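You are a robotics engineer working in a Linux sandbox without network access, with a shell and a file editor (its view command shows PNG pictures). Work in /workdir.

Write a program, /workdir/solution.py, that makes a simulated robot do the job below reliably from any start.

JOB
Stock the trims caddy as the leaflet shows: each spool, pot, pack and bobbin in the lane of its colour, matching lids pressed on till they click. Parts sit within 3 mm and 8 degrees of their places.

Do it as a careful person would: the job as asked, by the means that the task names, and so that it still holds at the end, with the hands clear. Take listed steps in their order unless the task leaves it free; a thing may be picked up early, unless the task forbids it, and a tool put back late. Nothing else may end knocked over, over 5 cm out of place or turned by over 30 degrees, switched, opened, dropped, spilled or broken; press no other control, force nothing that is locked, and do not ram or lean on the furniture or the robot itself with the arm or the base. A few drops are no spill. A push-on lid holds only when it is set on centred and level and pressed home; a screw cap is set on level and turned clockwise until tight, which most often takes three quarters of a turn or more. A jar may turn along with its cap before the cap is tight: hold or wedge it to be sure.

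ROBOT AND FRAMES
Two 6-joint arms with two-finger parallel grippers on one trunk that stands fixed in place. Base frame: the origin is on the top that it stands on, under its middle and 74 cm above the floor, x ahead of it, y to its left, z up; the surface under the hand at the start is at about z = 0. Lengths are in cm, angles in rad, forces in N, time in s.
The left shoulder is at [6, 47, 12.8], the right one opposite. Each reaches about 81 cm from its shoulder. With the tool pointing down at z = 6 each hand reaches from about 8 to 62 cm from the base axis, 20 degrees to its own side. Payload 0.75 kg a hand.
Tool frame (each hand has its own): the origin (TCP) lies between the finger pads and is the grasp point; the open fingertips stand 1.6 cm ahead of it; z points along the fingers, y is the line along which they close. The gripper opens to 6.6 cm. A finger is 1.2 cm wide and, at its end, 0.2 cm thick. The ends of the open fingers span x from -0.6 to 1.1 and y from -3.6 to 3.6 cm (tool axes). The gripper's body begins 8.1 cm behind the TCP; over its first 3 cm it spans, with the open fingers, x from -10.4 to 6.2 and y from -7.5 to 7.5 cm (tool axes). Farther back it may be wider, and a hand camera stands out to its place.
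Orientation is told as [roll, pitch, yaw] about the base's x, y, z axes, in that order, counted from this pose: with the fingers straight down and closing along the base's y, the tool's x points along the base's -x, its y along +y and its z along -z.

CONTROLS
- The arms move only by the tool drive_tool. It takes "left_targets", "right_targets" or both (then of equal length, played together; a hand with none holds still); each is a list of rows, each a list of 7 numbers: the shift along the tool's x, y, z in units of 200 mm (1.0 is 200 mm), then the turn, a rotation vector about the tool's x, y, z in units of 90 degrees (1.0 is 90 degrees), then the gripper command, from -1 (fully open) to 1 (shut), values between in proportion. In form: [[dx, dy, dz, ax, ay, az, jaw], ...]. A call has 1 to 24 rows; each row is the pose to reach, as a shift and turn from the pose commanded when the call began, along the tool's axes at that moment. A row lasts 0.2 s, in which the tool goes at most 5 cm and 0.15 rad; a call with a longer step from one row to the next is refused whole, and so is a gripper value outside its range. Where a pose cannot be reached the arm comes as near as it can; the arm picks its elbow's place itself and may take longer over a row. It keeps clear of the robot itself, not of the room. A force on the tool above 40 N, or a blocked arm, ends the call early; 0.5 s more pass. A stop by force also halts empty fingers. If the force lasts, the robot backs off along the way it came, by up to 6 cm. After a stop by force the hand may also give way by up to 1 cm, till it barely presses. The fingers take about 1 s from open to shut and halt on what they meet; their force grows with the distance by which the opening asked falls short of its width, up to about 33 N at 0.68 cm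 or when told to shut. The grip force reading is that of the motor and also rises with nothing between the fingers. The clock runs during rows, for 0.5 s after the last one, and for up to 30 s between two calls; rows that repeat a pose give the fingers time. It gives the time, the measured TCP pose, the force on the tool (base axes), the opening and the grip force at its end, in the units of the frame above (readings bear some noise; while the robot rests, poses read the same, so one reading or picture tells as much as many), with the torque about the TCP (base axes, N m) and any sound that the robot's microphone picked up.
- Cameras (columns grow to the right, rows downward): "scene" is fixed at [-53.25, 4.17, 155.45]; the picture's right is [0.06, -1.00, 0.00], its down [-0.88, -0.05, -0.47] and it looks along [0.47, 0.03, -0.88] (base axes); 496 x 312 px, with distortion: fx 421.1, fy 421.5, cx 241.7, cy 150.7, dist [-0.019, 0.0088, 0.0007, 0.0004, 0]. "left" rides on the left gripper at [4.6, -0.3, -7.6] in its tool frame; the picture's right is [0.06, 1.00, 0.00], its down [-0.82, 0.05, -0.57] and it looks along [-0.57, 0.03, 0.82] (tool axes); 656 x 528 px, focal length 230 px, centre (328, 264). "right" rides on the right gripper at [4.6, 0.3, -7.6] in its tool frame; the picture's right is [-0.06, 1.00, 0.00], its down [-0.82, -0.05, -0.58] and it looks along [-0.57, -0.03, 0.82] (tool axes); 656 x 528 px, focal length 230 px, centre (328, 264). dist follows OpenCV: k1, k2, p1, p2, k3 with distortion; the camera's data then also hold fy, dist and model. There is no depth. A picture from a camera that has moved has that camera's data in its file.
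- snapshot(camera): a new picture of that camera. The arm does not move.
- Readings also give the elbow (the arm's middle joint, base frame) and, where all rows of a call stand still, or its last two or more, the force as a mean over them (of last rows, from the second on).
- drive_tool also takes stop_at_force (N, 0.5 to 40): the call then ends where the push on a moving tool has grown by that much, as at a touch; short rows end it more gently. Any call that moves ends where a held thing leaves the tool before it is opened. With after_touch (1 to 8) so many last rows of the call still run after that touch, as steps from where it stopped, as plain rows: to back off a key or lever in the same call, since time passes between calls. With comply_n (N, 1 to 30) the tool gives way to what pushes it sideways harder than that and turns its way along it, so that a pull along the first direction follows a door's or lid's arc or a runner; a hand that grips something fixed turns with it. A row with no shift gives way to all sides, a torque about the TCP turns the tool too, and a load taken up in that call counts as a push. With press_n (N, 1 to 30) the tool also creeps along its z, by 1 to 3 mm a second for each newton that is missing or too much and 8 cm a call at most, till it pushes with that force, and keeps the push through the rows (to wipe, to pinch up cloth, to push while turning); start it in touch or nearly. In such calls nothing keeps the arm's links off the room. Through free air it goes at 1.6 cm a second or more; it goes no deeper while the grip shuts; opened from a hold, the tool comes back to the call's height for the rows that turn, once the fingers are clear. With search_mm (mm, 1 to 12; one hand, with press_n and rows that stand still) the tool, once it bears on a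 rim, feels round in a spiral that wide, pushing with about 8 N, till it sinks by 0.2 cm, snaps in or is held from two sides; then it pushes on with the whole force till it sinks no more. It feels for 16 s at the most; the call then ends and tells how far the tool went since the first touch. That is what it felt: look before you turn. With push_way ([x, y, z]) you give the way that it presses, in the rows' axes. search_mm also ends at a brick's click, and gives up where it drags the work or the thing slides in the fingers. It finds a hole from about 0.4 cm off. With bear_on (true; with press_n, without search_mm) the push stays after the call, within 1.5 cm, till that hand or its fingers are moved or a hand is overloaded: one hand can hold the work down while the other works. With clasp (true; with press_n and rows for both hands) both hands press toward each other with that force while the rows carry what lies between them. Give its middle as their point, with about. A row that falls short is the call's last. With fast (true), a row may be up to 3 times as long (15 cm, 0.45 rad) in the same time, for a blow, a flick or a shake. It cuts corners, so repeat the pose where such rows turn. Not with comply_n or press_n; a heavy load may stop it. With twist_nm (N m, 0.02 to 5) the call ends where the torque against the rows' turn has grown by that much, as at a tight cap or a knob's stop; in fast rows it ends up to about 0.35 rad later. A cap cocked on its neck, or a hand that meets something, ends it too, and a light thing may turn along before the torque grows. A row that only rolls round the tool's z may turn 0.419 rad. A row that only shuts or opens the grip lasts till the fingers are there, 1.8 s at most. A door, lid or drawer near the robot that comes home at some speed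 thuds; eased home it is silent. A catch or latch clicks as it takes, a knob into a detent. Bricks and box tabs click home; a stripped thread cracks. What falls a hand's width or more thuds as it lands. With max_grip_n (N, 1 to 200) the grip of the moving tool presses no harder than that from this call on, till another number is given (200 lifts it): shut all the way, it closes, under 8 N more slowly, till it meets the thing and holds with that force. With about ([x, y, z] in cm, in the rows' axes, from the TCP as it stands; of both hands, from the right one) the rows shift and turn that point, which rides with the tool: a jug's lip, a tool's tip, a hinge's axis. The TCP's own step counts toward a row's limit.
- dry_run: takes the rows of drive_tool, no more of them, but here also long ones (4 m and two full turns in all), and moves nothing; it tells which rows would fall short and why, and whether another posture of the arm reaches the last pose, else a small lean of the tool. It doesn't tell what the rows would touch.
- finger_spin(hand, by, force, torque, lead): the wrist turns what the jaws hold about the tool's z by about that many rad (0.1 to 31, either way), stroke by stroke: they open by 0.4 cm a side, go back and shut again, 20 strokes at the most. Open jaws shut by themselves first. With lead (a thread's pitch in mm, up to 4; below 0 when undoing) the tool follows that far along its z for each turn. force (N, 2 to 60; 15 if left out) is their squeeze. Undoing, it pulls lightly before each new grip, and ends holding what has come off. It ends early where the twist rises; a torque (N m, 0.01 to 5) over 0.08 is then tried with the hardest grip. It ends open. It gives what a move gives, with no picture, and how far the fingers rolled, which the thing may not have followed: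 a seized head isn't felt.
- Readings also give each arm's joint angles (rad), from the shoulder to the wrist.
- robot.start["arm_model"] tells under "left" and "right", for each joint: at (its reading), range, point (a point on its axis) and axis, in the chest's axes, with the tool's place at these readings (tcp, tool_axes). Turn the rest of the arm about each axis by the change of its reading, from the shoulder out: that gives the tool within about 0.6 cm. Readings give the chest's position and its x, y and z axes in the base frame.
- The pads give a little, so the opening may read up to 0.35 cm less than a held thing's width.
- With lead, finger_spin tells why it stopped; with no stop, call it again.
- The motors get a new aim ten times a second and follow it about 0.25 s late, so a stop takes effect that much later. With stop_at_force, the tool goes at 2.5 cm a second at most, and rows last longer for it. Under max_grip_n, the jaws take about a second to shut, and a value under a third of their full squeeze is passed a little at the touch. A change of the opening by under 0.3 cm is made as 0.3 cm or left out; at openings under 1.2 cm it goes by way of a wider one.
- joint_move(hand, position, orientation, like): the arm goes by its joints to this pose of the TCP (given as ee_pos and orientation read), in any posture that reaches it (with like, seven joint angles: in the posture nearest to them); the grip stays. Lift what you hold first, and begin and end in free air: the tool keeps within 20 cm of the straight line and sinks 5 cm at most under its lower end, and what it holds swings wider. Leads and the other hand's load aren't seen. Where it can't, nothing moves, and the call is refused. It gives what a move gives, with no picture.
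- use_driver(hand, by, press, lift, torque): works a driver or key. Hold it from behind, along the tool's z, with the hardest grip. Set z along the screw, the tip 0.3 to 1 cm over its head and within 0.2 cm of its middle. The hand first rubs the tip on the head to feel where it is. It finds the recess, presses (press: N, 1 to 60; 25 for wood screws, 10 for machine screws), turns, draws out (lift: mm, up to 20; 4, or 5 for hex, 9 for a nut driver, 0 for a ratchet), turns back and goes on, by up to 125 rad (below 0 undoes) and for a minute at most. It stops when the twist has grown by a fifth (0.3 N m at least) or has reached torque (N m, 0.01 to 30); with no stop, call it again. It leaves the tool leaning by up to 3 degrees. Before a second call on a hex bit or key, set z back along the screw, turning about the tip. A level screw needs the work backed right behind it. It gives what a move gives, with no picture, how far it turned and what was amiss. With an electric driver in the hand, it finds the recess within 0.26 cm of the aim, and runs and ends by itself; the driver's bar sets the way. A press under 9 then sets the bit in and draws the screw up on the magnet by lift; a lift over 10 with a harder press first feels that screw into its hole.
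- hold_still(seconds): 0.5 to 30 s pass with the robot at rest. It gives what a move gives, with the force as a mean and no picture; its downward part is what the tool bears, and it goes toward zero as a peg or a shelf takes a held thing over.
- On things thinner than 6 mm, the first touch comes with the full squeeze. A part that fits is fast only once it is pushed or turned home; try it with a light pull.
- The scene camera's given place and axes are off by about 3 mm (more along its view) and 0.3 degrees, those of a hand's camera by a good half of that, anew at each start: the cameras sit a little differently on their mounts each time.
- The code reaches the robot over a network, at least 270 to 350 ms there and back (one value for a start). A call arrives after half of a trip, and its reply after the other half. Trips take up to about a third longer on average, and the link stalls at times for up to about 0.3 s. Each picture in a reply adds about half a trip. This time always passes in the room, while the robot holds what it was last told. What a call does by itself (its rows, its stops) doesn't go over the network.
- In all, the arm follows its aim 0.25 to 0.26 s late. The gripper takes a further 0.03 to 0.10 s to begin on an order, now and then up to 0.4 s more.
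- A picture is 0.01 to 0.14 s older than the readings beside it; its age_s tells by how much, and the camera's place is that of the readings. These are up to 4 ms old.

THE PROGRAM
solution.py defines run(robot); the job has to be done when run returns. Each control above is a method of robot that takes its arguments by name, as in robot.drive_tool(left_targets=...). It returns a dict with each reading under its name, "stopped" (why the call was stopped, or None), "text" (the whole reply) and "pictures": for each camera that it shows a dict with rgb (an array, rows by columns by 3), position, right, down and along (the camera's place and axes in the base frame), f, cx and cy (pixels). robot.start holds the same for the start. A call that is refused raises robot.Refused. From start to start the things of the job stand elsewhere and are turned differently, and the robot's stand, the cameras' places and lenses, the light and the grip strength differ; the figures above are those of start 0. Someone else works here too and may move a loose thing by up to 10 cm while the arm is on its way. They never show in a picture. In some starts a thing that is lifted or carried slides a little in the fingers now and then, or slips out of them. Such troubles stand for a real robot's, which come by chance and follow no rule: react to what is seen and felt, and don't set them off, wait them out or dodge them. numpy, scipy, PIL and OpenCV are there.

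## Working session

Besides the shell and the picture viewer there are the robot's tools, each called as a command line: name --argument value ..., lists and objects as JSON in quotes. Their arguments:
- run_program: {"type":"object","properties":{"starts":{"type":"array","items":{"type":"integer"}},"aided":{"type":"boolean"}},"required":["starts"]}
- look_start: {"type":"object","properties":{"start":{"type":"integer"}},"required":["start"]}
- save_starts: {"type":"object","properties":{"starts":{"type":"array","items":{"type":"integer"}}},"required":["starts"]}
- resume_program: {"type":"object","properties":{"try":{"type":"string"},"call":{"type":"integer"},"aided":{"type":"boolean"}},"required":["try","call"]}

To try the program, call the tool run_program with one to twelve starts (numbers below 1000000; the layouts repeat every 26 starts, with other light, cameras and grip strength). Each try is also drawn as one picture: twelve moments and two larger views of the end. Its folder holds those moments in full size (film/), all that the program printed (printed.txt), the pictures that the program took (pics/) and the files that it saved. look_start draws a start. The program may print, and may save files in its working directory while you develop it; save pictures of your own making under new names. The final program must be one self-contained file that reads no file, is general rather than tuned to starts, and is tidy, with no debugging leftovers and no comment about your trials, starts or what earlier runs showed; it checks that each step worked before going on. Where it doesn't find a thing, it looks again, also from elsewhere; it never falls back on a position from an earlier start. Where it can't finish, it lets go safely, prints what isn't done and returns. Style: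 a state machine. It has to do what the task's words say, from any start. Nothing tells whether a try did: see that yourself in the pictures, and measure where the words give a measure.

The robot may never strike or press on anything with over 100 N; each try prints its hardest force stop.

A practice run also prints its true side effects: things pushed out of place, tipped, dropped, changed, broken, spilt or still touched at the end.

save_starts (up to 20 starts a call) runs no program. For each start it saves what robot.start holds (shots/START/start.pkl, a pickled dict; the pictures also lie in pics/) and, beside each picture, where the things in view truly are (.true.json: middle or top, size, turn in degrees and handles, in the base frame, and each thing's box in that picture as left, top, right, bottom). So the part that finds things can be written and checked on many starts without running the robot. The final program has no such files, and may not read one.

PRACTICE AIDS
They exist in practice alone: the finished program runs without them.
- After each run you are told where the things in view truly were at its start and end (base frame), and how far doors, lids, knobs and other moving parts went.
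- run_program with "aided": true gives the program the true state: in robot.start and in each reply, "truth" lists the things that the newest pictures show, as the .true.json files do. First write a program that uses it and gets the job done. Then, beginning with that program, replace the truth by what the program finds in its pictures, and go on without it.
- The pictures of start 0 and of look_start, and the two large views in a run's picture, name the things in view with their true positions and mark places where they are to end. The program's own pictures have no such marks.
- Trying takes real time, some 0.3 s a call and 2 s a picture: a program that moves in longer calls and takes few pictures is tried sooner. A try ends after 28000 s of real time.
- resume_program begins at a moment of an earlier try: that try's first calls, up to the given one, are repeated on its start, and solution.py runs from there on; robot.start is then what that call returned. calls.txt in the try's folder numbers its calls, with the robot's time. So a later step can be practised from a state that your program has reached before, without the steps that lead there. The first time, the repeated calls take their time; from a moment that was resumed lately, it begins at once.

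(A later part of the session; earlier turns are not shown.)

```bash
cd /workdir; cat src/h_planning.py src/i_survey.py
```

```text
# ---------------------------------------------------------------- planning grasps and paths

JOINT_LIMITS = np.array([[-2.9, -0.75, 0.25, -2.9, 0.2, -2.9], [2.9, 1.15, 2.8, 2.9, 2.12, 2.9]])
# A finger's sections: z, least and greatest x, least and greatest distance outside the pad.
FINGER_SECTIONS = np.array([[-8.1, -2.3, 2.8, 0.2, 2.7], [-5.5, -2.4, 3.1, 0.4, 2.7], [-4.0, -2.15, 2.4, 0.5, 2.5],
                            [-3.0, -1.8, 1.9, 0.4, 2.2], [-1.0, -1.11, 1.33, 0.25, 1.41], [1.67, -0.18, 0.77, 0, 0.3]])
GRIP_HEIGHTS = {"bobbin": (0.1,), "pot": (0.4,), "lid": (0.1,), "pack": (1.0, 0.0, -1.0), "spool": (1.7, 0.5)}
STANDOFF, TRANSFER = 7.5, 6.0


def hand_model():
    """Points all over the shut hand, the way each goes as it opens, and how far each should keep from things."""
    finger = []
    for z in (1.67, 1.1, 0.5, -0.2, -1, -2, -3, -4, -5.5, -7):
        near, far, inner, outer = (np.interp(z, FINGER_SECTIONS[:, 0], column) for column in FINGER_SECTIONS[:, 1:].T)
        finger.append(grid(np.linspace(near, far, 3), [inner, outer], [z]))
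    finger = np.vstack(finger)
    body = np.vstack([grid(span(low[0], high[0], 2.3), span(low[1], high[1], 2.3), [low[2], high[2]])
                      for low, high in HAND_BOXES])
    points = np.vstack([finger, finger * (1, -1, 1), body])
    ways = np.repeat([0.5, -0.5, 0], [len(finger), len(finger), len(body)])[:, None] * (0, 1, 0)
    return points, ways, 0.12 + 0.08 * (FINGER_TIP - points[:, 2])


HAND_POINTS, HAND_WAYS, HAND_MARGINS = hand_model()


def room(points, margins, bodies, cap):
    """For the table and each body near, the least spare distance of each set of points, up to cap."""
    spare = [np.minimum((points[..., 2] - margins).min(1), cap)]
    reach = cap + margins.max()
    lows, highs = points.min(0) - reach, points.max(0) + reach
    for body in bodies:
        skin = body.skin()
        near = ((lows < skin.max(0)) & (highs > skin.min(0))).all(1)
        if near.any():
            spare.append(np.minimum((body.distance(points[:, near]) - margins[near]).min(1), cap))
    return spare


def limb_room(arm, q, bodies, cap):
    bend, elbow, wrist = arm.joint_points(q)
    points = np.stack([bend] + [elbow + share * (wrist - elbow) for share in np.linspace(0, 1, 6)], 1)
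    return room(points, np.r_[6.5, [4.5] * 6], bodies, cap)


def clearances(arm, q, openings, bodies, cap, load=None):
    """The room that the hand, the arm and the points of a load have at each set of joint angles."""
    tools = arm.calibration.pose(q)
    hand = carry(tools, HAND_POINTS + np.reshape(openings, (-1, 1, 1)) * HAND_WAYS)
    spare = room(hand, HAND_MARGINS, bodies, cap) + limb_room(arm, q, bodies, cap)
    if load is not None:
        spare += room(carry(tools, load), np.zeros(len(load)), bodies, cap)
    return np.array(spare)


def strain(q):
    """How ill a posture suits fine work; infinite where the joints cannot go."""
    _, lift, elbow, roll, bend, twist = np.moveaxis(q, -1, 0)
    excesses = [(0.75 - elbow) / 0.3, (-0.2 - lift) / 0.25, (0.7 - bend) / 0.3, (bend - 1.85) / 0.2, abs(roll) / 1.5,
                abs(twist) / 2.2]
    inside = ((q > JOINT_LIMITS[0]) & (q < JOINT_LIMITS[1])).all(-1)
    return np.where(inside, sum(np.maximum(excess, 0) ** 2 for excess in excesses), np.inf)


@dataclass
class Grips:
    """Ways to hold a part: the tool's pose in the part's frame, the width held and how little each is liked."""

    poses: np.ndarray
    widths: np.ndarray
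    costs: np.ndarray

    @classmethod
    def of(cls, kind):
        rows = []
        leans = np.radians([10, 20, 30, 38, 45, 52, 60, 70, 80, 90, 120, 135])
        for axis, height, lean, depth in product((1, 0) if kind == "pack" else (1,), GRIP_HEIGHTS[kind],
                                                 np.r_[0, leans, -leans], (1.3, 0.75)):
            steep = abs(lean) > 0.6
            if steep or depth > 1:
                R = aim((1 - axis) * np.pi / 2, lean)
                cost = 0.5 * (axis == 0) + 0.7 * (GRIP_HEIGHTS[kind][0] - height) + 1.5 * (steep and depth > 1)
                rows.append((frame(R, height * UP - R @ (FINGER_MIDDLE, 0, depth)), 2 * SHAPES[kind].half[axis], cost))
        return cls(*map(np.array, zip(*rows)))

    def single(self, index):
        return Grips(self.poses[[index]], self.widths[[index]], self.costs[[index]])

    def openings(self):
        return np.minimum(self.widths + 1.4, OPEN)


def symmetries(kind):
    """The turns that leave a part looking the same."""
    turns = turn(2, np.arange(2) * np.pi if kind == "pack" else np.arange(24) * np.pi / 12)
    return frame(np.vstack([turns, OVER @ turns]) if kind in ("bobbin", "spool") else turns)


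def reach_for(scene, arm, part, pose, grips, seating=False, shunned=()):
    """For each grip, the cost of the best tool pose at which it holds the part so posed, and the part's turn for it."""
    turned = pose @ symmetries(part.kind)
    tools = turned[None] @ grips.poses[:, None]
    leans = np.pi - slant(tools)
    costs = np.where(leans < 1.3, (leans / 0.8) ** 2, np.inf)
    if seating:
        costs += (leans / 0.5) ** 2 + (np.maximum(leans - 0.5, 0) / 0.12) ** 2
    for failed in shunned:
        costs += 3 * np.exp(-(step_between(failed, tools) ** 2 / np.repeat([9, 0.2], 3)).sum(-1))
    live = np.nonzero(np.isfinite(costs))
    T = tools[live]
    joints = arm.calibration.joints(np.array([T, T @ shift(z=-STANDOFF), shift(z=STANDOFF) @ T]))
    unbroken = np.ptp(joints, axis=0).max(-1) < 1.0
    costs[live] += np.where(unbroken, strain(joints[0]) + 0.2 * (strain(joints[1]) + strain(joints[2])), np.inf)
    joints, live = joints[:, np.isfinite(costs[live])], np.nonzero(np.isfinite(costs))
    if joints.size:
        bodies = scene.obstacles(arm, part)
        spare = np.vstack([clearances(arm, joints[0], grips.openings()[live[0]], bodies, 0.7)]
                          + [np.array(limb_room(arm, q, bodies, 1.7)) - 1 for q in joints[1:]])
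        crowding = 2 * ramp(spare, 0.7, 0) ** 2 + 30 * np.maximum(-spare, 0)
        costs[live] += np.where(spare.min(0) > -0.35, crowding.sum(0), np.inf)
    return costs.min(1), turned[costs.argmin(1)]


def free_spots(scene, part, near, count):
    """Clear, level places to set a part down, close to the given points and spread apart."""
    spots = grid(span(12, 48, 2), span(-48, 48, 2), [0.0])
    floors = scene.floor(spots[:, None] + circle(0, 0, 0, 4.2, 12)[:, :3])
    spots[:, 2] = floors[:, 0]
    bodies = scene.obstacles(scene.arms[0], part)
    spare = np.min([body.distance(spots + 1.0 * UP) for body in bodies if body.shape is not BOARD], 0)
    costs = sum(np.linalg.norm(spots - point, axis=1) for point in near) - 2 * np.minimum(spare, 10)
    costs[(np.ptp(floors, axis=1) > 0) | (spare < 5.5)] = np.inf
    chosen = []
    while len(chosen) < count and np.isfinite(costs).any():
        chosen.append(spots[costs.argmin()])
        costs[np.linalg.norm(spots - chosen[-1], axis=1) < 9] = np.inf
    return chosen


def resting_poses(scene, part, spots, upright):
    turns = attitudes(part.kind, 4)[0 if upright else 1]
    if part.kind == "pack" and not upright:
        turns = np.vstack([turns, turn(2, np.pi) @ turns])
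    return [scene.rest(part.shape, frame(R, spot)) for spot in spots for R in turns]


@dataclass
class Move:
    """Which arm takes a part, with which grip from which side, and where it sets it down (None for its seat)."""

    arm: Arm
    grip: Grips
    side: np.ndarray
    rest: np.ndarray
    cost: float

    def tool(self, pose):
        return pose @ self.side @ self.grip.poses[0]


def plan_move(scene, part):
    """The first move on the cheapest way to a part's seat, by way of rests on the table where that helps."""
    grips, seat = Grips.of(part.kind), scene.caddy.pose @ part.seat

    def options(pose, **details):
        return [reach_for(scene, arm, part, pose, grips, **details) for arm in scene.arms]

    poses = [part.pose, seat]
    stops = [options(part.pose, shunned=part.failed_grasps), options(seat, seating=True)]
    spots = free_spots(scene, part, [part.pose[:3, 3], seat[:3, 3]], 9)
    levels = [], resting_poses(scene, part, spots, True), resting_poses(scene, part, spots[:4], False)
    for moves, rests in enumerate(levels, 1):
        poses += rests
        stops += [options(pose) for pose in rests]
        table = np.array([[costs for costs, _ in stop] for stop in stops])
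        links = table[:, None] + table[None] + grips.costs + TRANSFER
        onward = np.where(np.arange(len(stops)) == 1, 0, np.inf)
        for _ in range(moves):
            totals = links[0] + onward[:, None, None]
            onward = np.minimum(onward, (links.min((2, 3)) + onward).min(1))
        totals[0] = np.inf
        if totals.min() < (moves + 1) * (TRANSFER + 2):
            break
    if not np.isfinite(totals.min()):
        return None
    stop, arm, grip = np.unravel_index(totals.argmin(), totals.shape)
    return Move(scene.arms[arm], grips.single(grip), invert(part.pose) @ stops[0][arm][1][grip],
                None if stop == 1 else poses[stop], table[stop, arm, grip])


def any_rest(scene, arm, part, grip):
    """The best pose at which a part can be set down from the grip that it is held in; upright if possible."""
    spots = free_spots(scene, part, [arm.pose[:3, 3]], 8)
    for upright in (True, False):
        options = [reach_for(scene, arm, part, pose, grip) for pose in resting_poses(scene, part, spots, upright)]
        costs, turned = min(options, key=lambda option: option[0][0], default=([np.inf], None))
        if np.isfinite(costs[0]):
            return turned[0]
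    raise Setback("there is nowhere to set it down")


def plan_path(scene, arm, goal, load=None):
    """Legs of joint angles that take the tool up as far as is needed, across and down to the goal."""
    bodies, start, end = scene.obstacles(arm), arm.pose, arm.calibration.joints(goal)
    if not np.isfinite(strain(end)):
        raise Setback("a pose is out of reach")

    def rise(pose, q, height):
        """Joint angles straight up from a pose, as far toward a height as the arm can go."""
        steps = arm.calibration.joints(frame(p=span(0, max(height - pose[2, 3], 0), 1.5)[1:, None] * UP) @ pose)
        path = np.vstack([q, steps])
        good = np.isfinite(strain(steps)) & (abs(np.diff(path, axis=0)).max(1) < 0.25)
        return path[:1 + np.cumprod(good).sum()]

    def between(*corners):
        return np.vstack([np.linspace(a, b, int(abs(b - a).max() / 0.025) + 2) for a, b in zip(corners, corners[1:])])

    best, lowest = (-np.inf, None), min(start[2, 3], goal[2, 3])
    for tucked, height in product((False, True), lowest + np.array([0, 2, 4, 7, 10, 14, 19])):
        up, down = rise(start, arm.q, height), rise(goal, end, height)[::-1]
        tuck = [np.r_[q[0], 0, 1.3, q[3:]] for q in (up[-1], down[0]) if tucked]
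        legs = up, between(up[-1], *tuck, down[0]), down
        ends = clearances(arm, np.array([arm.q, end]), arm.gap, bodies, 1.3, load).min(0)
        spare = [clearances(arm, leg, arm.gap, bodies, 1.3, load).min() for leg in legs]
        slack = min(spare[0] - min(ends[0], 0.4) + 0.15, spare[1] - 1.2, spare[2] - min(ends[1], 0.4) + 0.15)
        best = max(best, (slack, [up[1:], np.array(tuck + [down[0]]), down[1:]]), key=lambda pair: pair[0])
        if slack >= 0:
            break
    if best[0] < -1.0:
        raise Setback("there is no clear path")
    return best[1]


def travel(scene, arm, goal, load=None):
    if arm.adrift:
        arm.anchor()
    for leg in plan_path(scene, arm, goal, load):
        if len(leg):
            arm.follow(leg - arm.sag)


def vantages(scene, arm, point, count, away):
    """Tool poses from which the camera looks at a point from well apart sides."""
    turns = aim(*grid(np.arange(12) * np.pi / 6, [0.1, 0.35, 0.6], np.arange(4) * np.pi / 2).T)
    tools = frame(turns, point - turns @ (4.0, 0, away - 7.6))
    q = arm.calibration.joints(tools)
    costs = strain(q) + 0.3 * abs(q - arm.q).max(1)
    tools, q, costs = (values[costs < 7] for values in (tools, q, costs))
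    if len(q):
        costs[clearances(arm, q, OPEN, scene.obstacles(arm), 2).min(0) < 1.5] = np.inf
    sides, chosen = unit((tools @ arm.mount)[:, :3, 3] - point), []
    while len(chosen) < count and np.isfinite(costs).any():
        best = costs.argmin()
        chosen.append(tools[best])
        costs = costs + 8 * ramp(np.linalg.norm(sides - sides[best], axis=1), 0.7, 0)
    return chosen


# ---------------------------------------------------------------- surveying the table

# Views are listed for the left arm as x, y, z, yaw and lean, and mirrored for the right one.
PARKED = (33, 42, 21, 0, 0)
OVERVIEW = (31, 10, 21, 0, 0)
ROUND_CADDY = ((2, 4, 15, -1.3, 0.17), (-6, 2, 14, -0.44, 0.52), (0, 9, 16, 0.44, 0), (0, 6, 12, -1.92, 0.35))
SWEEP = ((19, 14, 20, 0, 0), (17, 24, 15, -0.9, -0.1), (28, 36, 18, 0, 0), (36, 20, 21, 0, 0), (44, 15, 21, 0, 0.26),
         (47, 28, 21, 0, 0.26), (46, 41, 21, 0, 0.2), (34, 42, 18, 1.3, 0), (33, 29, 19, -1.3, 0))
CADDY_XS, CADDY_YS = (10, 48), (-26, 26)


def view_pose(arm, x, y, z, yaw, lean):
    side = np.sign(arm.shoulder[1])
    return frame(aim(yaw * side, lean), (x, y * side, z))


def park(scene, arm):
    if distance(arm.pose, view_pose(arm, *PARKED)) > 3:
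        arm.opening = OPEN
        travel(scene, arm, view_pose(arm, *PARKED))


def tour(scene, arm, poses):
    """Views from those of the poses that the arm can get to."""
    park(scene, scene.other(arm))
    arm.opening, views = OPEN, []
    for pose in poses:
        try:
            travel(scene, arm, pose)
            views.append(scene.look(arm))
        except Setback:
            continue
    return views


def search_caddy(view, mask):
    """A caddy found afresh in a view and its fit, if it shows there."""
    caddy = Caddy()
    fit = caddy.sight(view, mask, caddy.search([view], [mask], CADDY_XS, CADDY_YS), 1.2)
    caddy.pose = caddy.lay(*fit.pose[:2, 3], heading(fit.pose))
    return (caddy, fit) if fit.support > 0.38 and fit.count > 150 else None


def first_views(scene, arm, offset):
    """Views of the caddy from several sides and of the arm's half of the table."""
    views = tour(scene, arm, [shift(*offset) @ view_pose(arm, *OVERVIEW)])
    if not views:
        raise Setback("the middle of the table cannot be seen")
    middle = scene.caddy.search(views, [views[0].mask()], CADDY_XS, CADDY_YS)[:2, 3]
    views += tour(scene, arm, [shift(*middle) @ view_pose(arm, *place) for place in ROUND_CADDY]
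                  + [shift(*offset) @ view_pose(arm, *place) for place in SWEEP])
    arm.mount = fit_mount(views)
    return views


def caddy_sightings(views):
    """Calibrate an arm on the caddy. If that is moved between two views, it counts as a new landmark."""
    sightings, caddy = [], None
    for index, view in enumerate(views):
        view.locate()
        mask = view.mask()
        fit = caddy and caddy.sight(view, mask, caddy.pose, 0.8 if len(sightings) < 4 else 0.35)
        if not fit or (fit.support < 0.3 and fit.count > 100):
            caddy, fit = search_caddy(view, mask) or (caddy, None)
        if fit and fit.support > 0.35 and fit.count > 40:
            sightings.append(Sighting.of(view, caddy, fit))
            if index < 5:
                calibrate(sightings)
    if len(sightings) < 3:
        raise Setback("the caddy cannot be made out")
    calibrate(sightings)
    return sightings


def board_sightings(views):
    for view in views:
        view.locate()
    board, masks = Board(), [view.mask() for view in views]
    board.pose = board.search(views, masks, (22, 46), np.sign(views[0].arm.shoulder[1]) * np.array([12, 46]))
    fits = [board.sight(view, mask, board.pose, 0.35) for view, mask in zip(views, masks)]
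    return [Sighting.of(view, board, fit) for view, fit in zip(views, fits) if fit.support > 0.3 and fit.count > 40]


def survey(scene, offset):
    """Calibrate both arms and find everything on the table."""
    views, on_caddy, on_boards = [], [], []
    for arm in scene.arms:
        own = first_views(scene, arm, offset)
        on_caddy += caddy_sightings(own)
        on_boards += board_sightings(own[-len(SWEEP):])
        views += own
    for earlier, later in zip(on_caddy, on_caddy[1:]):
        change = step_between(earlier.landmark.pose, later.landmark.pose)
        if np.linalg.norm(change[:3]) < 2.2 and abs(change[5]) < 0.1:
            later.landmark = earlier.landmark
    calibrate(on_caddy + on_boards)
    for view in views:
        view.locate()
    scene.caddy, scene.boards = on_caddy[-1].landmark, list({sighting.landmark: None for sighting in on_boards})
    scene.cloth = Heap(views)
    scene.leaflet.pose = scene.leaflet.search(views, [view.mask() for view in views], (40, 62), (-18, 18))
    find(scene, views, TABLE_XS, 0.88 * scene.sides())
```

```bash
cd /workdir; cat src/c_landmarks.py; cat dev/devhook.py dev/lib.py dev/ed.py dev/build.py dev/t_seat.py dev/x6.py
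```

```text
# ---------------------------------------------------------------- the caddy and the boards

COLOURS = ("black", "pink", "white")
LANES = {"black": -8.2, "pink": 0.0, "white": 8.2}
COLOUR_KINDS = {"black": BLACK, "pink": PINK, "white": GREY}
CADDY_HALF, CADDY_TOP, LANE_HALF = np.array([12.5, 10.5]), 1.8, np.array([3.41, 10.1])
PIN_Y, PIN_HEIGHT, PIN_RADIUS = -8.4, 1.6, 0.26
PEG_Y, PEG_HEIGHT, PEG_RADIUS = 7.5, 4.0, 0.35
RING_Y, RING_HEIGHT, RING_INNER, RING_OUTER = 0.8, 1.04, 2.04, 2.455
SLOT_Y, SLOT_HEIGHT, SLOT_INNER, SLOT_OUTER = -4.6, 1.32, np.array([2.665, 0.865]), np.array([3.095, 1.29])
BOARD_HALF, BOARD_TOP = np.array([13.5, 11.0]), 0.8


class Landmark:
    """A flat thing of known look that lies level on the table. Its frame is at the middle of its top."""

    height = channel = turns = edges = swatches = None

    def __init__(self):
        self.pose = None

    def outline(self, eye):
        return self.edges[:, :3], self.edges[:, 3:]

    def lay(self, x, y, yaw):
        return frame(turn(2, yaw), np.stack(np.broadcast_arrays(x, y, self.height), -1))

    def likeness(self, views, masks, poses, thinning=1):
        """How well the colours in the views suit each pose."""
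        points, kinds, weights = (values[::thinning] for values in self.swatches)
        stakes = 0.4 * np.maximum(weights, 0) * (kinds != WOOD)
        total = np.zeros(len(poses))
        for view, mask in zip(views, masks):
            visible = np.where(mask > 0, view.kinds, HIDDEN)
            for k in range(0, len(poses), 1000):
                seen = view.read(visible, view.project(carry(poses[k:k + 1000], points))[0], HIDDEN)
                total[k:k + 1000] += (seen == kinds) @ weights - (seen != HIDDEN) @ stakes
        return total

    def search(self, views, masks, xs, ys):
        """The level pose within the given ranges that suits the views best."""
        poses = self.lay(*grid(span(*xs, 2.0), span(*ys, 2.0), np.arange(0, self.turns, 0.26)).T)
        best = poses[np.argsort(-self.likeness(views, masks, poses, 7))[:12]]
        return climb(lambda T: self.likeness(views, masks, T), best, np.array([1.5, 1.5, 0, 0, 0, 0.15]), 7, 60)[0]

    def sight(self, view, mask, pose, doubt):
        """Fit it in one view, from a pose that may be off by about doubt cm."""
        spread = doubt * np.array([1, 1, 0.6, 0.03, 0.03, 0.04])
        start = pose
        if doubt > 0.3:
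            def score(poses):
                return self.likeness([view], [mask], poses) - 2 * ((step_between(pose, poses) / spread) ** 2).sum(1)
            start = climb(score, pose, spread, 12, 80)[0]
        return fit_outline(self.outline, [view], [mask], start, spread, (6, 4, 3, 2, 2), self.channel, anchor=pose)


class Board(Landmark):
    height, channel, turns = BOARD_TOP, (-1.7, 1.7, 0.0), np.pi
    edges = rectangle(0, 0, 0, *BOARD_HALF, 0.5)

    def __init__(self):
        super().__init__()
        inside = np.vstack([rectangle(0, 0, 0, *(BOARD_HALF - inset), 1.3)[:, :3] for inset in (0.2, 0.8, 2.0, 5.0)])
        outside = np.vstack([rectangle(0, 0, 0, *(BOARD_HALF + out), 1.3)[:, :3] for out in (0.2, 0.8, 2.0)])
        self.swatches = (np.vstack([inside, outside]), np.full(len(inside) + len(outside), GREEN),
                         np.r_[np.ones(len(inside)), np.full(len(outside), -0.8)])


class Caddy(Landmark):
    height, channel, turns = CADDY_TOP, (0.15, 1.1, -1.25), 2 * np.pi

    def __init__(self):
        super().__init__()
        edges = [rectangle(0, 0, -0.12, *(CADDY_HALF - 0.03), 0.5)]
        wood = [rectangle(0, 0, 0, *(CADDY_HALF - 0.2), 1.2)]
        patches = []
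        for colour, x in LANES.items():
            edges += [reverse(rectangle(x, 0, 0, *LANE_HALF, 0.5)),
                      circle(x, RING_Y, RING_HEIGHT, RING_OUTER, 36),
                      reverse(circle(x, RING_Y, RING_HEIGHT, RING_INNER, 36)),
                      rectangle(x, SLOT_Y, SLOT_HEIGHT, *SLOT_OUTER, 0.5),
                      reverse(rectangle(x, SLOT_Y, SLOT_HEIGHT, *SLOT_INNER, 0.5))]
            wood += [circle(x, RING_Y, RING_HEIGHT, (RING_INNER + RING_OUTER) / 2, 20),
                     rectangle(x, SLOT_Y, SLOT_HEIGHT, *(SLOT_INNER + SLOT_OUTER) / 2, 0.9),
                     rectangle(x, 0, 0, LANE_HALF[0] + 0.35, LANE_HALF[1] + 0.15, 1.2)]
            lane = grid(x + span(-3.1, 3.1, 1.3), np.r_[span(-9.8, -7, 1.4), -2.5, span(4, 9.8, 1.5)], [0])
            patches.append((lane, COLOUR_KINDS[colour], 0.4 if colour == "white" else 1.0))
            if colour != "white":
                patches.append((grid(x + span(-3, 3, 1.2), [-14, -12, 12, 14], [0]), COLOUR_KINDS[colour], -1.0))
        patches += [(np.vstack(wood)[:, :3], WOOD, 1.5),
                    (rectangle(0, 0, -1, *(CADDY_HALF + 1.2), 1.5)[:, :3], WOOD, -1.0)]
        self.edges = np.vstack(edges)
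        self.swatches = (np.vstack([points for points, _, _ in patches]),
                         np.concatenate([np.full(len(points), kind) for points, kind, _ in patches]),
                         np.concatenate([np.full(len(points), weight) for points, _, weight in patches]))

    def lane(self, colour):
        return carry(self.pose, box_corners((*-LANE_HALF, 0), (*LANE_HALF, 0)) + (LANES[colour], 0, 0))

    def outline(self, eye):
        """Its edges between wood and paint, less those behind the walls of the rings and slots."""
        points = self.edges[:, :3]
        rise = (eye - points) / np.maximum(eye[2] - points[:, 2:], 0.1)
        hidden = np.zeros(len(points), bool)
        for z in (0.4, 0.8, RING_HEIGHT, SLOT_HEIGHT):
            x, y = (points + rise * (z - points[:, 2:]))[:, :2].T
            x = abs(x - np.clip(np.rint(x / LANES["white"]), -1, 1) * LANES["white"])
            wall = (x < SLOT_OUTER[0] + 0.15) & (abs(y - SLOT_Y) < SLOT_OUTER[1] + 0.15)
            wall |= (np.hypot(x, y - RING_Y) < RING_OUTER + 0.15) & (z <= RING_HEIGHT)
            hidden |= wall & (points[:, 2] < z - 0.1)
        return points[~hidden], self.edges[~hidden, 3:]


class Leaflet(Landmark):
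    """The white sheet that leans at the back. Its frame is at the middle of its foot, with x pointing behind it."""

    height, lean = 0.0, 0.47

    def likeness(self, views, masks, poses, thinning=1):
        """How much lighter the views are just inside its border than just outside."""
        foot, side = span(-20, 20, 1.5), span(1, 16, 1.5)
        inside = np.vstack([grid([0], foot, [0.4]), grid([0], [-20.6, 20.6], side)]) @ turn(1, self.lean).T
        outside = np.vstack([grid([-0.8], foot, [0]), grid([0], [-21.8, 21.8], side) @ turn(1, self.lean).T])
        total = np.zeros(len(poses))
        for view, mask in zip(views, masks):
            level = np.where((mask > 0) & (view.kinds == GREY), cv2.blur(view.rgb[..., 1], (3, 3)), np.nan)
            paper, around = (view.read(level, view.project(carry(poses, points[::thinning]))[0], np.nan)
                             for points in (inside, outside))
            total += np.nansum(np.clip(paper / around - 1.05, -0.1, 0.2), 1)
        return total

    def search(self, views, masks, xs, ys):
        poses = self.lay(*grid(span(*xs, 0.7), span(*ys, 2.0), span(-0.15, 0.15, 0.05)).T)
        best = poses[np.argsort(-self.likeness(views, masks, poses, 2))[:12]]
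        return climb(lambda T: self.likeness(views, masks, T), best, np.array([0.7, 2, 0, 0, 0, 0.03]), 8, 80)[0]


@dataclass
class Sighting:
    arm: object
    q: np.ndarray
    landmark: Landmark
    relative: np.ndarray
    weight: np.ndarray

    @classmethod
    def of(cls, view, landmark, fit):
        seen = np.linalg.inv(fit.information / 2 + 1e-3 * np.eye(6))
        spread = seen + np.diag(np.array([0.05, 0.05, 0.05, 0.002, 0.002, 0.002]) ** 2)
        return cls(view.arm, view.q, landmark, invert(view.pose) @ fit.pose, np.linalg.cholesky(np.linalg.inv(spread)))


def calibrate(sightings):
    """Find the arms' offsets and the landmarks' poses that explain all sightings best."""
    arms = list({s.arm: None for s in sightings})
    landmarks = list({s.landmark: None for s in sightings})
    groups = [[s for s in sightings if s.arm is arm] for arm in arms]

    def unpack(x):
        offsets = x[:18 * len(arms)].reshape(-1, 18) * Calibration.SPREAD
        places = x[18 * len(arms):].reshape(-1, 3)
        return ([Calibration(arm.side, values) for arm, values in zip(arms, offsets)],
                {mark: mark.lay(*place) for mark, place in zip(landmarks, places)})

    def residuals(x):
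        calibrations, poses = unpack(x)
        errors = [x[:18 * len(arms)]]
        for arm, calibration, group in zip(arms, calibrations, groups):
            cameras = calibration.pose(np.array([s.q for s in group])) @ arm.mount
            steps = step_between(cameras @ np.array([s.relative for s in group]),
                                 np.array([poses[s.landmark] for s in group]))
            scaled = np.einsum("ni,nij->nj", steps, np.array([s.weight for s in group]))
            errors.append((scaled / (1 + (scaled ** 2).sum(1, keepdims=True) / 12) ** 0.35).ravel())
        return np.concatenate(errors)

    start = np.concatenate([arm.calibration.offsets / Calibration.SPREAD for arm in arms]
                           + [[*mark.pose[:2, 3], heading(mark.pose)] for mark in landmarks])
    calibrations, poses = unpack(least_squares(residuals, start, max_nfev=25, ftol=1e-4).x)
    for arm, calibration in zip(arms, calibrations):
        arm.calibration = calibration
    for mark, pose in poses.items():
        mark.pose = pose
import pickle,time,os,traceback
np.set_printoptions(suppress=True,linewidth=170,precision=2)
_print=print
TRACE=open('trace.txt','w') if os.path.basename(os.getcwd())[:3].isdigit() else open('/dev/null','w')
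def trace(*a): _print(*a,file=TRACE,flush=True)
def print(*a):
    trace('>>>',*a)
    if 'in place' not in a[0]: _print(*a)
class Rec:
    def __init__(s,robot):
        s.robot=robot; s.start=robot.start; s.Refused=robot.Refused; s.last={k:v for k,v in robot.start.items() if k!='pictures'}; s.n=0; s.truth={}; s.npic=0
        s.f=open('log.pkl','wb'); s.put(dict(kind='start',r=robot.start)); globals()['REC']=s; s.see(robot.start)
    def see(s,r):
        for t in r.get('truth') or []: s.truth[t['name']]=dict(t,n=s.n)
    def put(s,e): pickle.dump(e,s.f); s.f.flush()
    def note(s,**k): s.put(dict(kind='note',n=s.n,**k))
    def save(s): s.f.close()
    def __getattr__(s,name):
        def call(**k):
            r=getattr(s.robot,name)(**k); s.n+=1; s.see(r)
            if name!='snapshot': s.last=r
            e=dict(r); e.pop('text',None)
            if r.get('stopped') or r.get('heard'): trace('   #%d'%s.n,name,r.get('stopped'),r.get('heard'))
            if name=='snapshot': e['pictures']={c:{a:(cv2.imencode('.jpg',b,[cv2.IMWRITE_JPEG_QUALITY,97,cv2.IMWRITE_JPEG_SAMPLING_FACTOR,cv2.IMWRITE_JPEG_SAMPLING_FACTOR_444])[1].tobytes() if a=='rgb' else b) for a,b in p.items()} for c,p in r['pictures'].items()}
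            s.put(dict(kind=name,n=s.n,args=k,r=e)); return r
        return call
_NAMES={'bobbin':'%s plastic bobbin','pot':'%s ring pot','lid':'%s pot lid','pack':'%s hook tape pack','spool':'%s trims spool'}
def _true(part):
    t=REC.truth.get(_NAMES[part.kind]%part.colour); c=REC.truth.get('trims caddy')
    if not t or not c: return ''
    e=carry(invert(frame(turn(2,np.radians(c['yaw'])),c['centre'][:2]+[1.8])@part.seat),np.array([t['centre']]))[0]
    return 'true %s %s|%d'%('seat' if np.hypot(*e[:2])<2 else 'at',e.round(1) if np.hypot(*e[:2])<2 else t['centre'],t['tilt'])
def _dump(job):
    sc=job.scene
    return dict(arms={a.side:(a.calibration.offsets,a.mount,a.table_colour,a.q,a.gap) for a in sc.arms},caddy=sc.caddy.pose,boards=[b.pose for b in sc.boards],leaflet=sc.leaflet.pose,parts=[(p.pose,p.seated) for p in sc.parts],part=job.part and sc.parts.index(job.part),hold=job.hold,place=job.place,arm=job.arm.side)
def _wrap_state(name):
    f=getattr(Job,name)
    def g(self):
        globals()['JOB']=self; REC.note(tag='state',state=name,**_dump(self))
        trace('[%d %.0fs] %s'%(REC.n,REC.last['t'],name),self.part.name if self.part and name in('approach','seek') else '',_true(self.part) if self.part and name in('approach','release','choose','seek') else '')
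        try: r=f(self)
        except Setback: raise
        except Exception: trace(traceback.format_exc()); raise
        if name=='survey' and self.scene.cloth: REC.note(tag='cloth',cloth=self.scene.cloth.__dict__)
        return r
    setattr(Job,name,g)
for _n in('wake','survey','choose','seek','approach','grasp','carry','set_down','insert','press','release','find_caddy','inspect','recover','finish'):
    if hasattr(Job,_n): _wrap_state(_n)
def _wrap(name,after,owner=None):
    f=getattr(owner,name) if owner else globals()[name]
    def g(*a,**k):
        r=f(*a,**k); after(r,*a,**k); return r
    if owner: setattr(owner,name,g)
    else: globals()[name]=g
_mm=np.array([10,10,10,57.3,57.3,57.3])
_wrap('look',lambda v,sc,a:(setattr(v,'n',REC.n),REC.note(tag='view',**_dump(JOB))),Scene)
_wrap('track',lambda f,sc,p,v:trace('   track #%d %.2f/%d'%(v[-1].n,f.support,f.count),(step_between(p.pose,f.pose)*_mm).round(1)))
_wrap('fit_held',lambda f,p,v,h:trace('   held #%d %.2f/%d'%(v.n,f.support,f.count),(step_between(v.tool@h,f.pose)*_mm).round(1),_true(p)))
_wrap('fit_seated',lambda f,sc,p,v,c:trace('   seated? %s #%d %.2f/%d'%(p.name,v.n,f.support,f.count),(step_between(c@p.seat,f.pose)*_mm).round(1),_true(p)))
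_wrap('sight',lambda f,l,v,m,P,d:trace('   %s #%d %.2f/%d'%(type(l).__name__,v.n,f.support,f.count),(step_between(P,f.pose)*_mm).round(1)),Landmark)
_wrap('plan_move',lambda m,sc,p:m and trace('   plan',m.arm.side,'cost %.1f lean %.0f'%(m.cost,180-np.degrees(slant(m.tool(p.pose)))),'grip',m.grip.poses[0][:3,3],'%.0f'%(180-np.degrees(slant(m.grip.poses[0]))),'rest',None if m.rest is None else (m.rest[:3,3].round(),round(np.degrees(slant(m.rest))))))
_wrap('identify',lambda r,sc,ps,c,s:r and trace('   found',r[0].name,'%.2f'%r[1].support,r[1].pose[:3,3],'%.0f'%np.degrees(slant(r[1].pose)),_true(r[0])))
_wrap('fit_mount',lambda m,v:trace('   mount',m[:3,3]))
def _slid(r,a,T,speed=1.5,**k):
    if speed<=.5: trace('      slide #%d z %.2f'%(REC.n,T[2,3]),((a.pose-T)[:3,3]*10).round(1),a.force,'gap',a.gap)
_wrap('slide',_slid,Arm)
_wrap('press',lambda r,a,F,**k:trace('      press',F,k,a.pose[:3,3],a.force),Arm)
import glob,sys,pickle,time,os
sys.path.insert(0,'/workdir/dev')
for _f in sorted(glob.glob('/workdir/src/*.py')): exec(compile(open(_f).read(),_f,'exec'))
from mont import mont
np.set_printoptions(suppress=True,linewidth=170,precision=2)
def ori2R(o): return Rotation.from_euler('xyz',o).as_matrix()@DOWNWARD
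class FakeArm:
    def __init__(s,side): s.side=side; s.calibration=Calibration(side); s.mount=None
    def take(s,r,pic):
        T=frame(ori2R(r[s.side+'_orientation']),r[s.side+'_ee_pos']); s.q=arm_joints(SHOULDERS[s.side],T); s.gap=r[s.side+'_finger_gap']
        if s.mount is None:
            U,_,V=np.linalg.svd(np.array([pic['right'],pic['down'],pic['along']]).T); s.mount=invert(T)@frame(U@V,pic['position'])
def load_views(run):
    L=[e for e in pickle.load(open(f'/workdir/runs/{run}/log.pkl','rb')) if 'pic' in e]; arms={s:FakeArm(s) for s in SHOULDERS}; V=[]
    for s in arms:
        P=[e['pic']['rgb'] for e in L if e['side']==s][:2]
        if P: arms[s].table_colour=table_colour(P)
    for e in L:
        a=arms[e['side']]; a.take(e['r'],e['pic']); v=View(a,e['pic']); v.tag=e['tag']; v.truth=e.get('truth'); V.append(v)
    return arms,V
PAL=np.array([[160,160,160],[0,0,0],[200,100,255],[80,200,80],[0,140,200],[255,0,0]],np.uint8)
def bgr(v,k=1,gamma=1):
    im=np.ascontiguousarray(v.rgb[...,::-1])
    if gamma!=1: im=(255*(im/255.)**gamma).astype(np.uint8)
    return cv2.resize(im,None,fx=k,fy=k,interpolation=cv2.INTER_CUBIC) if k!=1 else im
def dots(im,v,X,k=1,col=(0,255,0),r=0):
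    u,d=v.project(X)
    for a in u[d>1]:
        if abs(a).max()<3000: cv2.circle(im,tuple(np.rint((a+.5)*k-.5).astype(int).tolist()),r,col,-1)
    return im
def readlog(run):
    L=[]; f=open(f'/workdir/runs/{run}/log.pkl','rb')
    while True:
        try: L.append(pickle.load(f))
        except (EOFError,pickle.UnpicklingError): return L
def getpic(run,e):
    side=e['args']['camera']; p=dict(e['r']['pictures'][side]); 
    if p['rgb'] is None:
        im=cv2.imread(f"/workdir/runs/{run}/pics/{e['n']:03d}_{side}.png"); p['rgb']=None if im is None else np.ascontiguousarray(im[...,::-1])
    else: p['rgb']=cv2.imdecode(np.frombuffer(p['rgb'],np.uint8),1)
    return side,p
def noted(run,tags):
    """(note, view) pairs for notes that follow a snapshot"""
    out=[]
    for e in readlog(run):
        if e['kind']=='start' or e['kind']=='drive_tool': last=e['r']
        if e['kind']=='snapshot': snap,at=e,last
        if e['kind']=='note' and e['tag'] in tags:
            side,p=getpic(run,snap)
            if p['rgb'] is None: continue
            a=FakeArm(side); a.mount=e['mount']; a.calibration=Calibration(side,e['cal']); a.table_colour=e['colour']; a.take(at,p); out.append((e,View(a,p)))
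    return out
def draw(v,shape,pose,k=4,size=130,gamma=.8):
    im=bgr(v,k,gamma); P,_=shape.outline(carry(invert(pose),v.eye[None])[0]); dots(im,v,carry(pose,P),k,(0,255,0),1 if k>3 else 0)
    c=np.clip(v.project(pose[:3,3])[0],size//2,v.size-size//2).astype(int); return im[(c[1]-size//2)*k:(c[1]+size//2)*k,(c[0]-size//2)*k:(c[0]+size//2)*k]
def commands(run):
    out=[]; C={}
    for e in readlog(run):
        r=e.get('r')
        rd=lambda s: frame(ori2R(r[s+'_orientation']),r[s+'_ee_pos'])
        if e['kind']=='start':
            for s in SHOULDERS: C[s]=rd(s)
        if e['kind']=='joint_move': C[e['args']['hand']]=frame(ori2R(e['args']['orientation']),e['args']['position'])
        if e['kind']=='drive_tool':
            s='left' if 'left_targets' in e['args'] else 'right'; row=np.array(e['args'][s+'_targets'][-1]); C[s]=C[s]@nudge(np.r_[row[:3]*20,row[3:6]*np.pi/2])
            if r['stopped']: C[s]=rd(s)
            out.append(dict(side=s,n=e['n'],qc=arm_joints(SHOULDERS[s],C[s]),q=arm_joints(SHOULDERS[s],rd(s)),C=C[s],T=rd(s),r=r,args=e['args']))
    return out
NAMES={'bobbin':'%s plastic bobbin','pot':'%s ring pot','lid':'%s pot lid','pack':'%s hook tape pack','spool':'%s trims spool'}
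def load_cal(s):
    arms,V=load_views('010_start%d'%s); C=pickle.load(open('/workdir/dev/cal%d.pkl'%s,'rb'))
    for k,a in arms.items(): a.calibration=Calibration(k,C['cal'][k][0]); a.mount=C['cal'][k][1]
    for v in V: v.locate()
    cad=Caddy(); cad.pose=C['cad']; boards=[Board(),Board()]
    for b,p in zip(boards,C['boards']): b.pose=p
    c=C['truth']['trims caddy']; W=cad.pose@invert(frame(turn(2,np.radians(c['yaw'])),c['centre'][:2]+[1.8]))
    T={(k,col):(carry(W,np.array([C['truth'][n%col]['centre']]))[0],C['truth'][n%col]) for k,n in NAMES.items() for col in COLOURS if n%col in C['truth']}
    return arms,V,cad,boards,T
def load_scene(s):
    arms,V,cad,boards,T=load_cal(s); sc=Scene.__new__(Scene); sc.caddy=cad; sc.boards=boards; sc.parts=[Part(k,c) for k in KINDS for c in COLOURS]; sc.arms=[]
    for side in('right','left'):
        a=Arm.__new__(Arm); a.side=side; a.shoulder=SHOULDERS[side]; a.calibration=arms[side].calibration; a.mount=arms[side].mount; a.opening=OPEN; a.gap=OPEN
        a.q=a.command=a.calibration.joints(frame(aim(0),(32,42*np.sign(a.shoulder[1]),22))); sc.arms.append(a)
    vs=[v for v in V if v.tag!='start']
    for v in vs:
        for b in STAND: v.blank(v.clear,carry(b.pose,b.shape.skin))
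    sc.leaflet=Leaflet(); sc.leaflet.pose=sc.leaflet.search(vs,[v.mask() for v in vs],(40,62),(-18,18)); sc.cloth=Heap(vs)
    return sc,vs,T
class Shell: pass
def restore(d,cloth=None):
    """A Scene from a dump."""
    sc=Scene.__new__(Scene); sc.arms=[]
    for side in('right','left'):
        a=Arm.__new__(Arm); a.side=side; a.shoulder=SHOULDERS[side]; o,a.mount,a.table_colour,a.q,a.gap=d['arms'][side]; a.calibration=Calibration(side,o); a.command=a.q; a.opening=OPEN; a.sag=np.zeros(6); sc.arms.append(a)
    sc.parts=[Part(k,c) for k in KINDS for c in COLOURS]
    for p,(P,s) in zip(sc.parts,d['parts']): p.pose,p.seated=P,s
    sc.caddy=Caddy(); sc.caddy.pose=d['caddy']; sc.boards=[]
    for P in d['boards']: b=Board(); b.pose=P; sc.boards.append(b)
    sc.leaflet=Leaflet(); sc.leaflet.pose=d['leaflet']; sc.cloth=None
    if cloth: sc.cloth=Heap.__new__(Heap); sc.cloth.__dict__.update(cloth)
    return sc
def run_views(run,pick=lambda n,state:True):
    """Yields (view, scene, dump); survey views get the calibration from after the survey."""
    L=readlog(run); after=next((e for e in L if e.get('tag')=='state' and e['state']=='choose'),None); cloth=next((e['cloth'] for e in L if e.get('tag')=='cloth'),None); state=None
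    for e in L:
        if e['kind']=='snapshot': snap=e
        if e.get('tag')=='state': state=e['state']
        if e.get('tag')=='view' and pick(e['n'],state):
            d=dict(e,state=state)
            if state=='survey' and after: d.update({k:after[k] for k in('caddy','boards','leaflet','parts')},arms={s:after['arms'][s][:3]+e['arms'][s][3:] for s in SHOULDERS})
            sc=restore(d,cloth); side,p=getpic(run,snap); a=sc.arms[side=='left']; a.picture=lambda:p
            v=sc.look(a); v.n=e['n']; v.truth={t['name']:t for t in snap['r'].get('truth') or []}; v.run=run
            v.part=None if d['part'] is None else sc.parts[d['part']]
            v.load=[Body(v.part.shape,v.tool@d['hold'])] if d['hold'] is not None and v.part and state in('carry','insert','press','set_down','grasp') else []
            yield v,sc,d
def one_view(run,n): return next(run_views(run,lambda k,s:k==n))
def held_view(h):
    v=View.__new__(View); v.__dict__.update(h['view'])
    for k in('rgb','kinds','clear'): setattr(v,k,cv2.imdecode(getattr(v,k),cv2.IMREAD_UNCHANGED))
    return v
def held_err(h,pose):
    """z error in mm, tilt estimate and true tilt, xy error"""
    t=h['t']
    if not t: return None
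    c=carry(h['W'],np.array([t['centre']]))[0]; s=np.degrees(slant(pose)); tt=t['tilt']
    return (pose[:3,3]-c)*10,min(s,180-s),min(tt,180-tt)
def jac(sh,q):
    T=arm_chain(sh,q)[2]; J=np.zeros((6,6))
    for i in range(6):
        d=np.zeros(6); d[i]=1e-5; T2=arm_chain(sh,q+d)[2]; s=step_between(T,T2)/1e-5
        J[:3,i]=T[:3,:3]@s[:3]/100; J[3:,i]=T[:3,:3]@s[3:]
    return J
def sub(f,a,b,n=1):
    f='/workdir/src/'+f if '/' not in f else f
    s=open(f).read(); assert s.count(a)>=1,(f,a); open(f,'w').write(s.replace(a,b) if n==0 else s.replace(a,b,n))
def block(f,start,end,new):
    """Replace from the line that begins with start up to (not including) the one that begins with end."""
    f='/workdir/src/'+f if '/' not in f else f
    s=open(f).read(); a=s.index(start); b=s.index(end,a+1) if end else len(s); open(f,'w').write(s[:a]+new+s[b:])
import glob,sys
src=''.join(open(f).read() for f in sorted(glob.glob('/workdir/src/*.py')))
if len(sys.argv)>1 and sys.argv[1]!='final':
    src+='\n\n'+open('/workdir/dev/devhook.py').read()
    for f in sys.argv[1:]:
        if f!='log': src+='\n\n'+open(f).read()
    src+='\n\n_run=run\ndef run(robot):\n    r=Rec(robot)\n    try: _run(r)\n    finally: r.save()\n'
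open('/workdir/solution.py','w').write(src)
compile(src,'solution.py','exec'); print(len(src.splitlines()),'lines')
exec(open('/workdir/dev/lib.py').read())
import collections
S=collections.defaultdict(list)
for run in sys.argv[1:]:
  for v,sc,d in run_views(run,lambda n,s:s in('release','inspect','seek','approach')):
    m=v.mask(v.load+sc.known()); f=sc.caddy.sight(v,m,sc.caddy.pose,.25)
    if f.support<.45 or f.count<100: continue
    for p in sc.parts:
        there=p.seated or (p is v.part and d['state']=='release')
        if p.kind=='pot' and sc.part('lid',p.colour).seated: continue
        if p.kind=='lid' and not sc.part('pot',p.colour).seated: continue
        if d['state']=='seek' and p.pose is None: continue
        fit=fit_seated(sc,p,v,f.pose)
        if fit.count<30 or np.linalg.norm(fit.pose[:3,3]-v.eye)>30: continue
        e=step_between(f.pose@p.seat,fit.pose)
        others=[o for o in sc.known(p) if np.linalg.norm(o.pose[:3,3]-v.eye)<np.linalg.norm(fit.pose[:3,3]-v.eye)]
        F=p.shape.facets; seat=f.pose@p.seat; X=carry(seat,F[:,:3]*.9); ok=(((v.eye-X)*(F[:,3:6]@seat[:3,:3].T)).sum(1)>0)&(X[:,2]>3.6 if p.kind!='bobbin' else True)
        k=v.read(np.where(v.mask(others)>0,v.kinds,HIDDEN),v.project(X[ok])[0],HIDDEN); k=k[k!=HIDDEN]
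        S[p.kind,there].append([fit.support,*(e[:3]*10),np.linalg.norm(e[3:])*57,np.mean(k==WOOD) if len(k) else 0,np.mean(k==COLOUR_KINDS[p.colour]) if len(k) else 0])
for k in sorted(S):
    A=np.array(S[k]); print(k,len(A))
    for q in(2,50,98): print('   ',np.percentile(A,q,axis=0))
    ok=(A[:,0]>.45)&(np.linalg.norm(A[:,1:4],axis=1)<3)&(A[:,4]<7); print('    pass',ok.mean().round(2),'wood',np.sort(A[ok,5])[[0,-1]] if ok.any() else '')
def jac(sh,q):
    T=arm_chain(sh,q)[2]; J=np.zeros((6,6))
    for i in range(6):
        d=np.zeros(6); d[i]=1e-5; T2=arm_chain(sh,q+d)[2]; s=step_between(T,T2)/1e-5
        J[:3,i]=T[:3,:3]@s[:3]/100; J[3:,i]=T[:3,:3]@s[3:]
    return J
def run(robot):
    f=open('/workdir/runs/017_start26/log.pkl','rb')
    while True:
        e=pickle.load(f)
        if e.get('tag')=='state' and e['state']=='press': break
    a=Arm.__new__(Arm); a.robot=robot; a.side='right'; a.shoulder=SHOULDERS['right']; a.calibration=Calibration('right',e['arms']['right'][0]); a.opening=0; a.snapped=False; a.sag=np.zeros(6); a.note(robot.start)
    _print('start',a.pose[:3,3],a.force); a.anchor(); _print('anchored',a.pose[:3,3],a.force)
    K=np.array([60,200,100,70,100,10.])
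    def ramp_up(forces):
        q0=a.q; c0=a.command; J=jac(a.shoulder,q0); P=a.pose
        for F in forces:
            try: a.play(np.linspace(a.command,c0+J[:3].T@(-F*UP)/K,4)[1:])
            except Setback as s: _print(s); return
            W=np.r_[a.force,robot.last['right_wrist_torque']]
            _print(F,step_between(P,a.pose)*_mm,a.force,'d',((a.q-a.command)*1000).round(0),'tau',jac(a.shoulder,a.q).T@W,a.snapped)
        a.play(np.linspace(a.command,c0,4)[1:]); _print('back',step_between(P,a.pose)*_mm,a.force)
    lid=e['caddy']@Part('lid','black').seat
    ramp_up((6,12,18))
    a.grip(5.4); _print('open',a.pose[:3,3],a.force); a.slide(a.pose@shift(z=-3)); 
    R=a.pose[:3,:3]; top=lid[:3,3]+.7*UP
    T=frame(R,top-R@(FINGER_MIDDLE,0,FINGER_TIP)); a.slide(shift(z=1.5)@T); a.grip(0); robot.snapshot(camera='right'); a.slide(shift(z=-.1)@T,.3); _print('touch',(a.pose-T)[:3,3],a.force)
    ramp_up((6,12,18,23,27,31,35))
    a.slide(shift(z=4)@T); robot.snapshot(camera='right')
```

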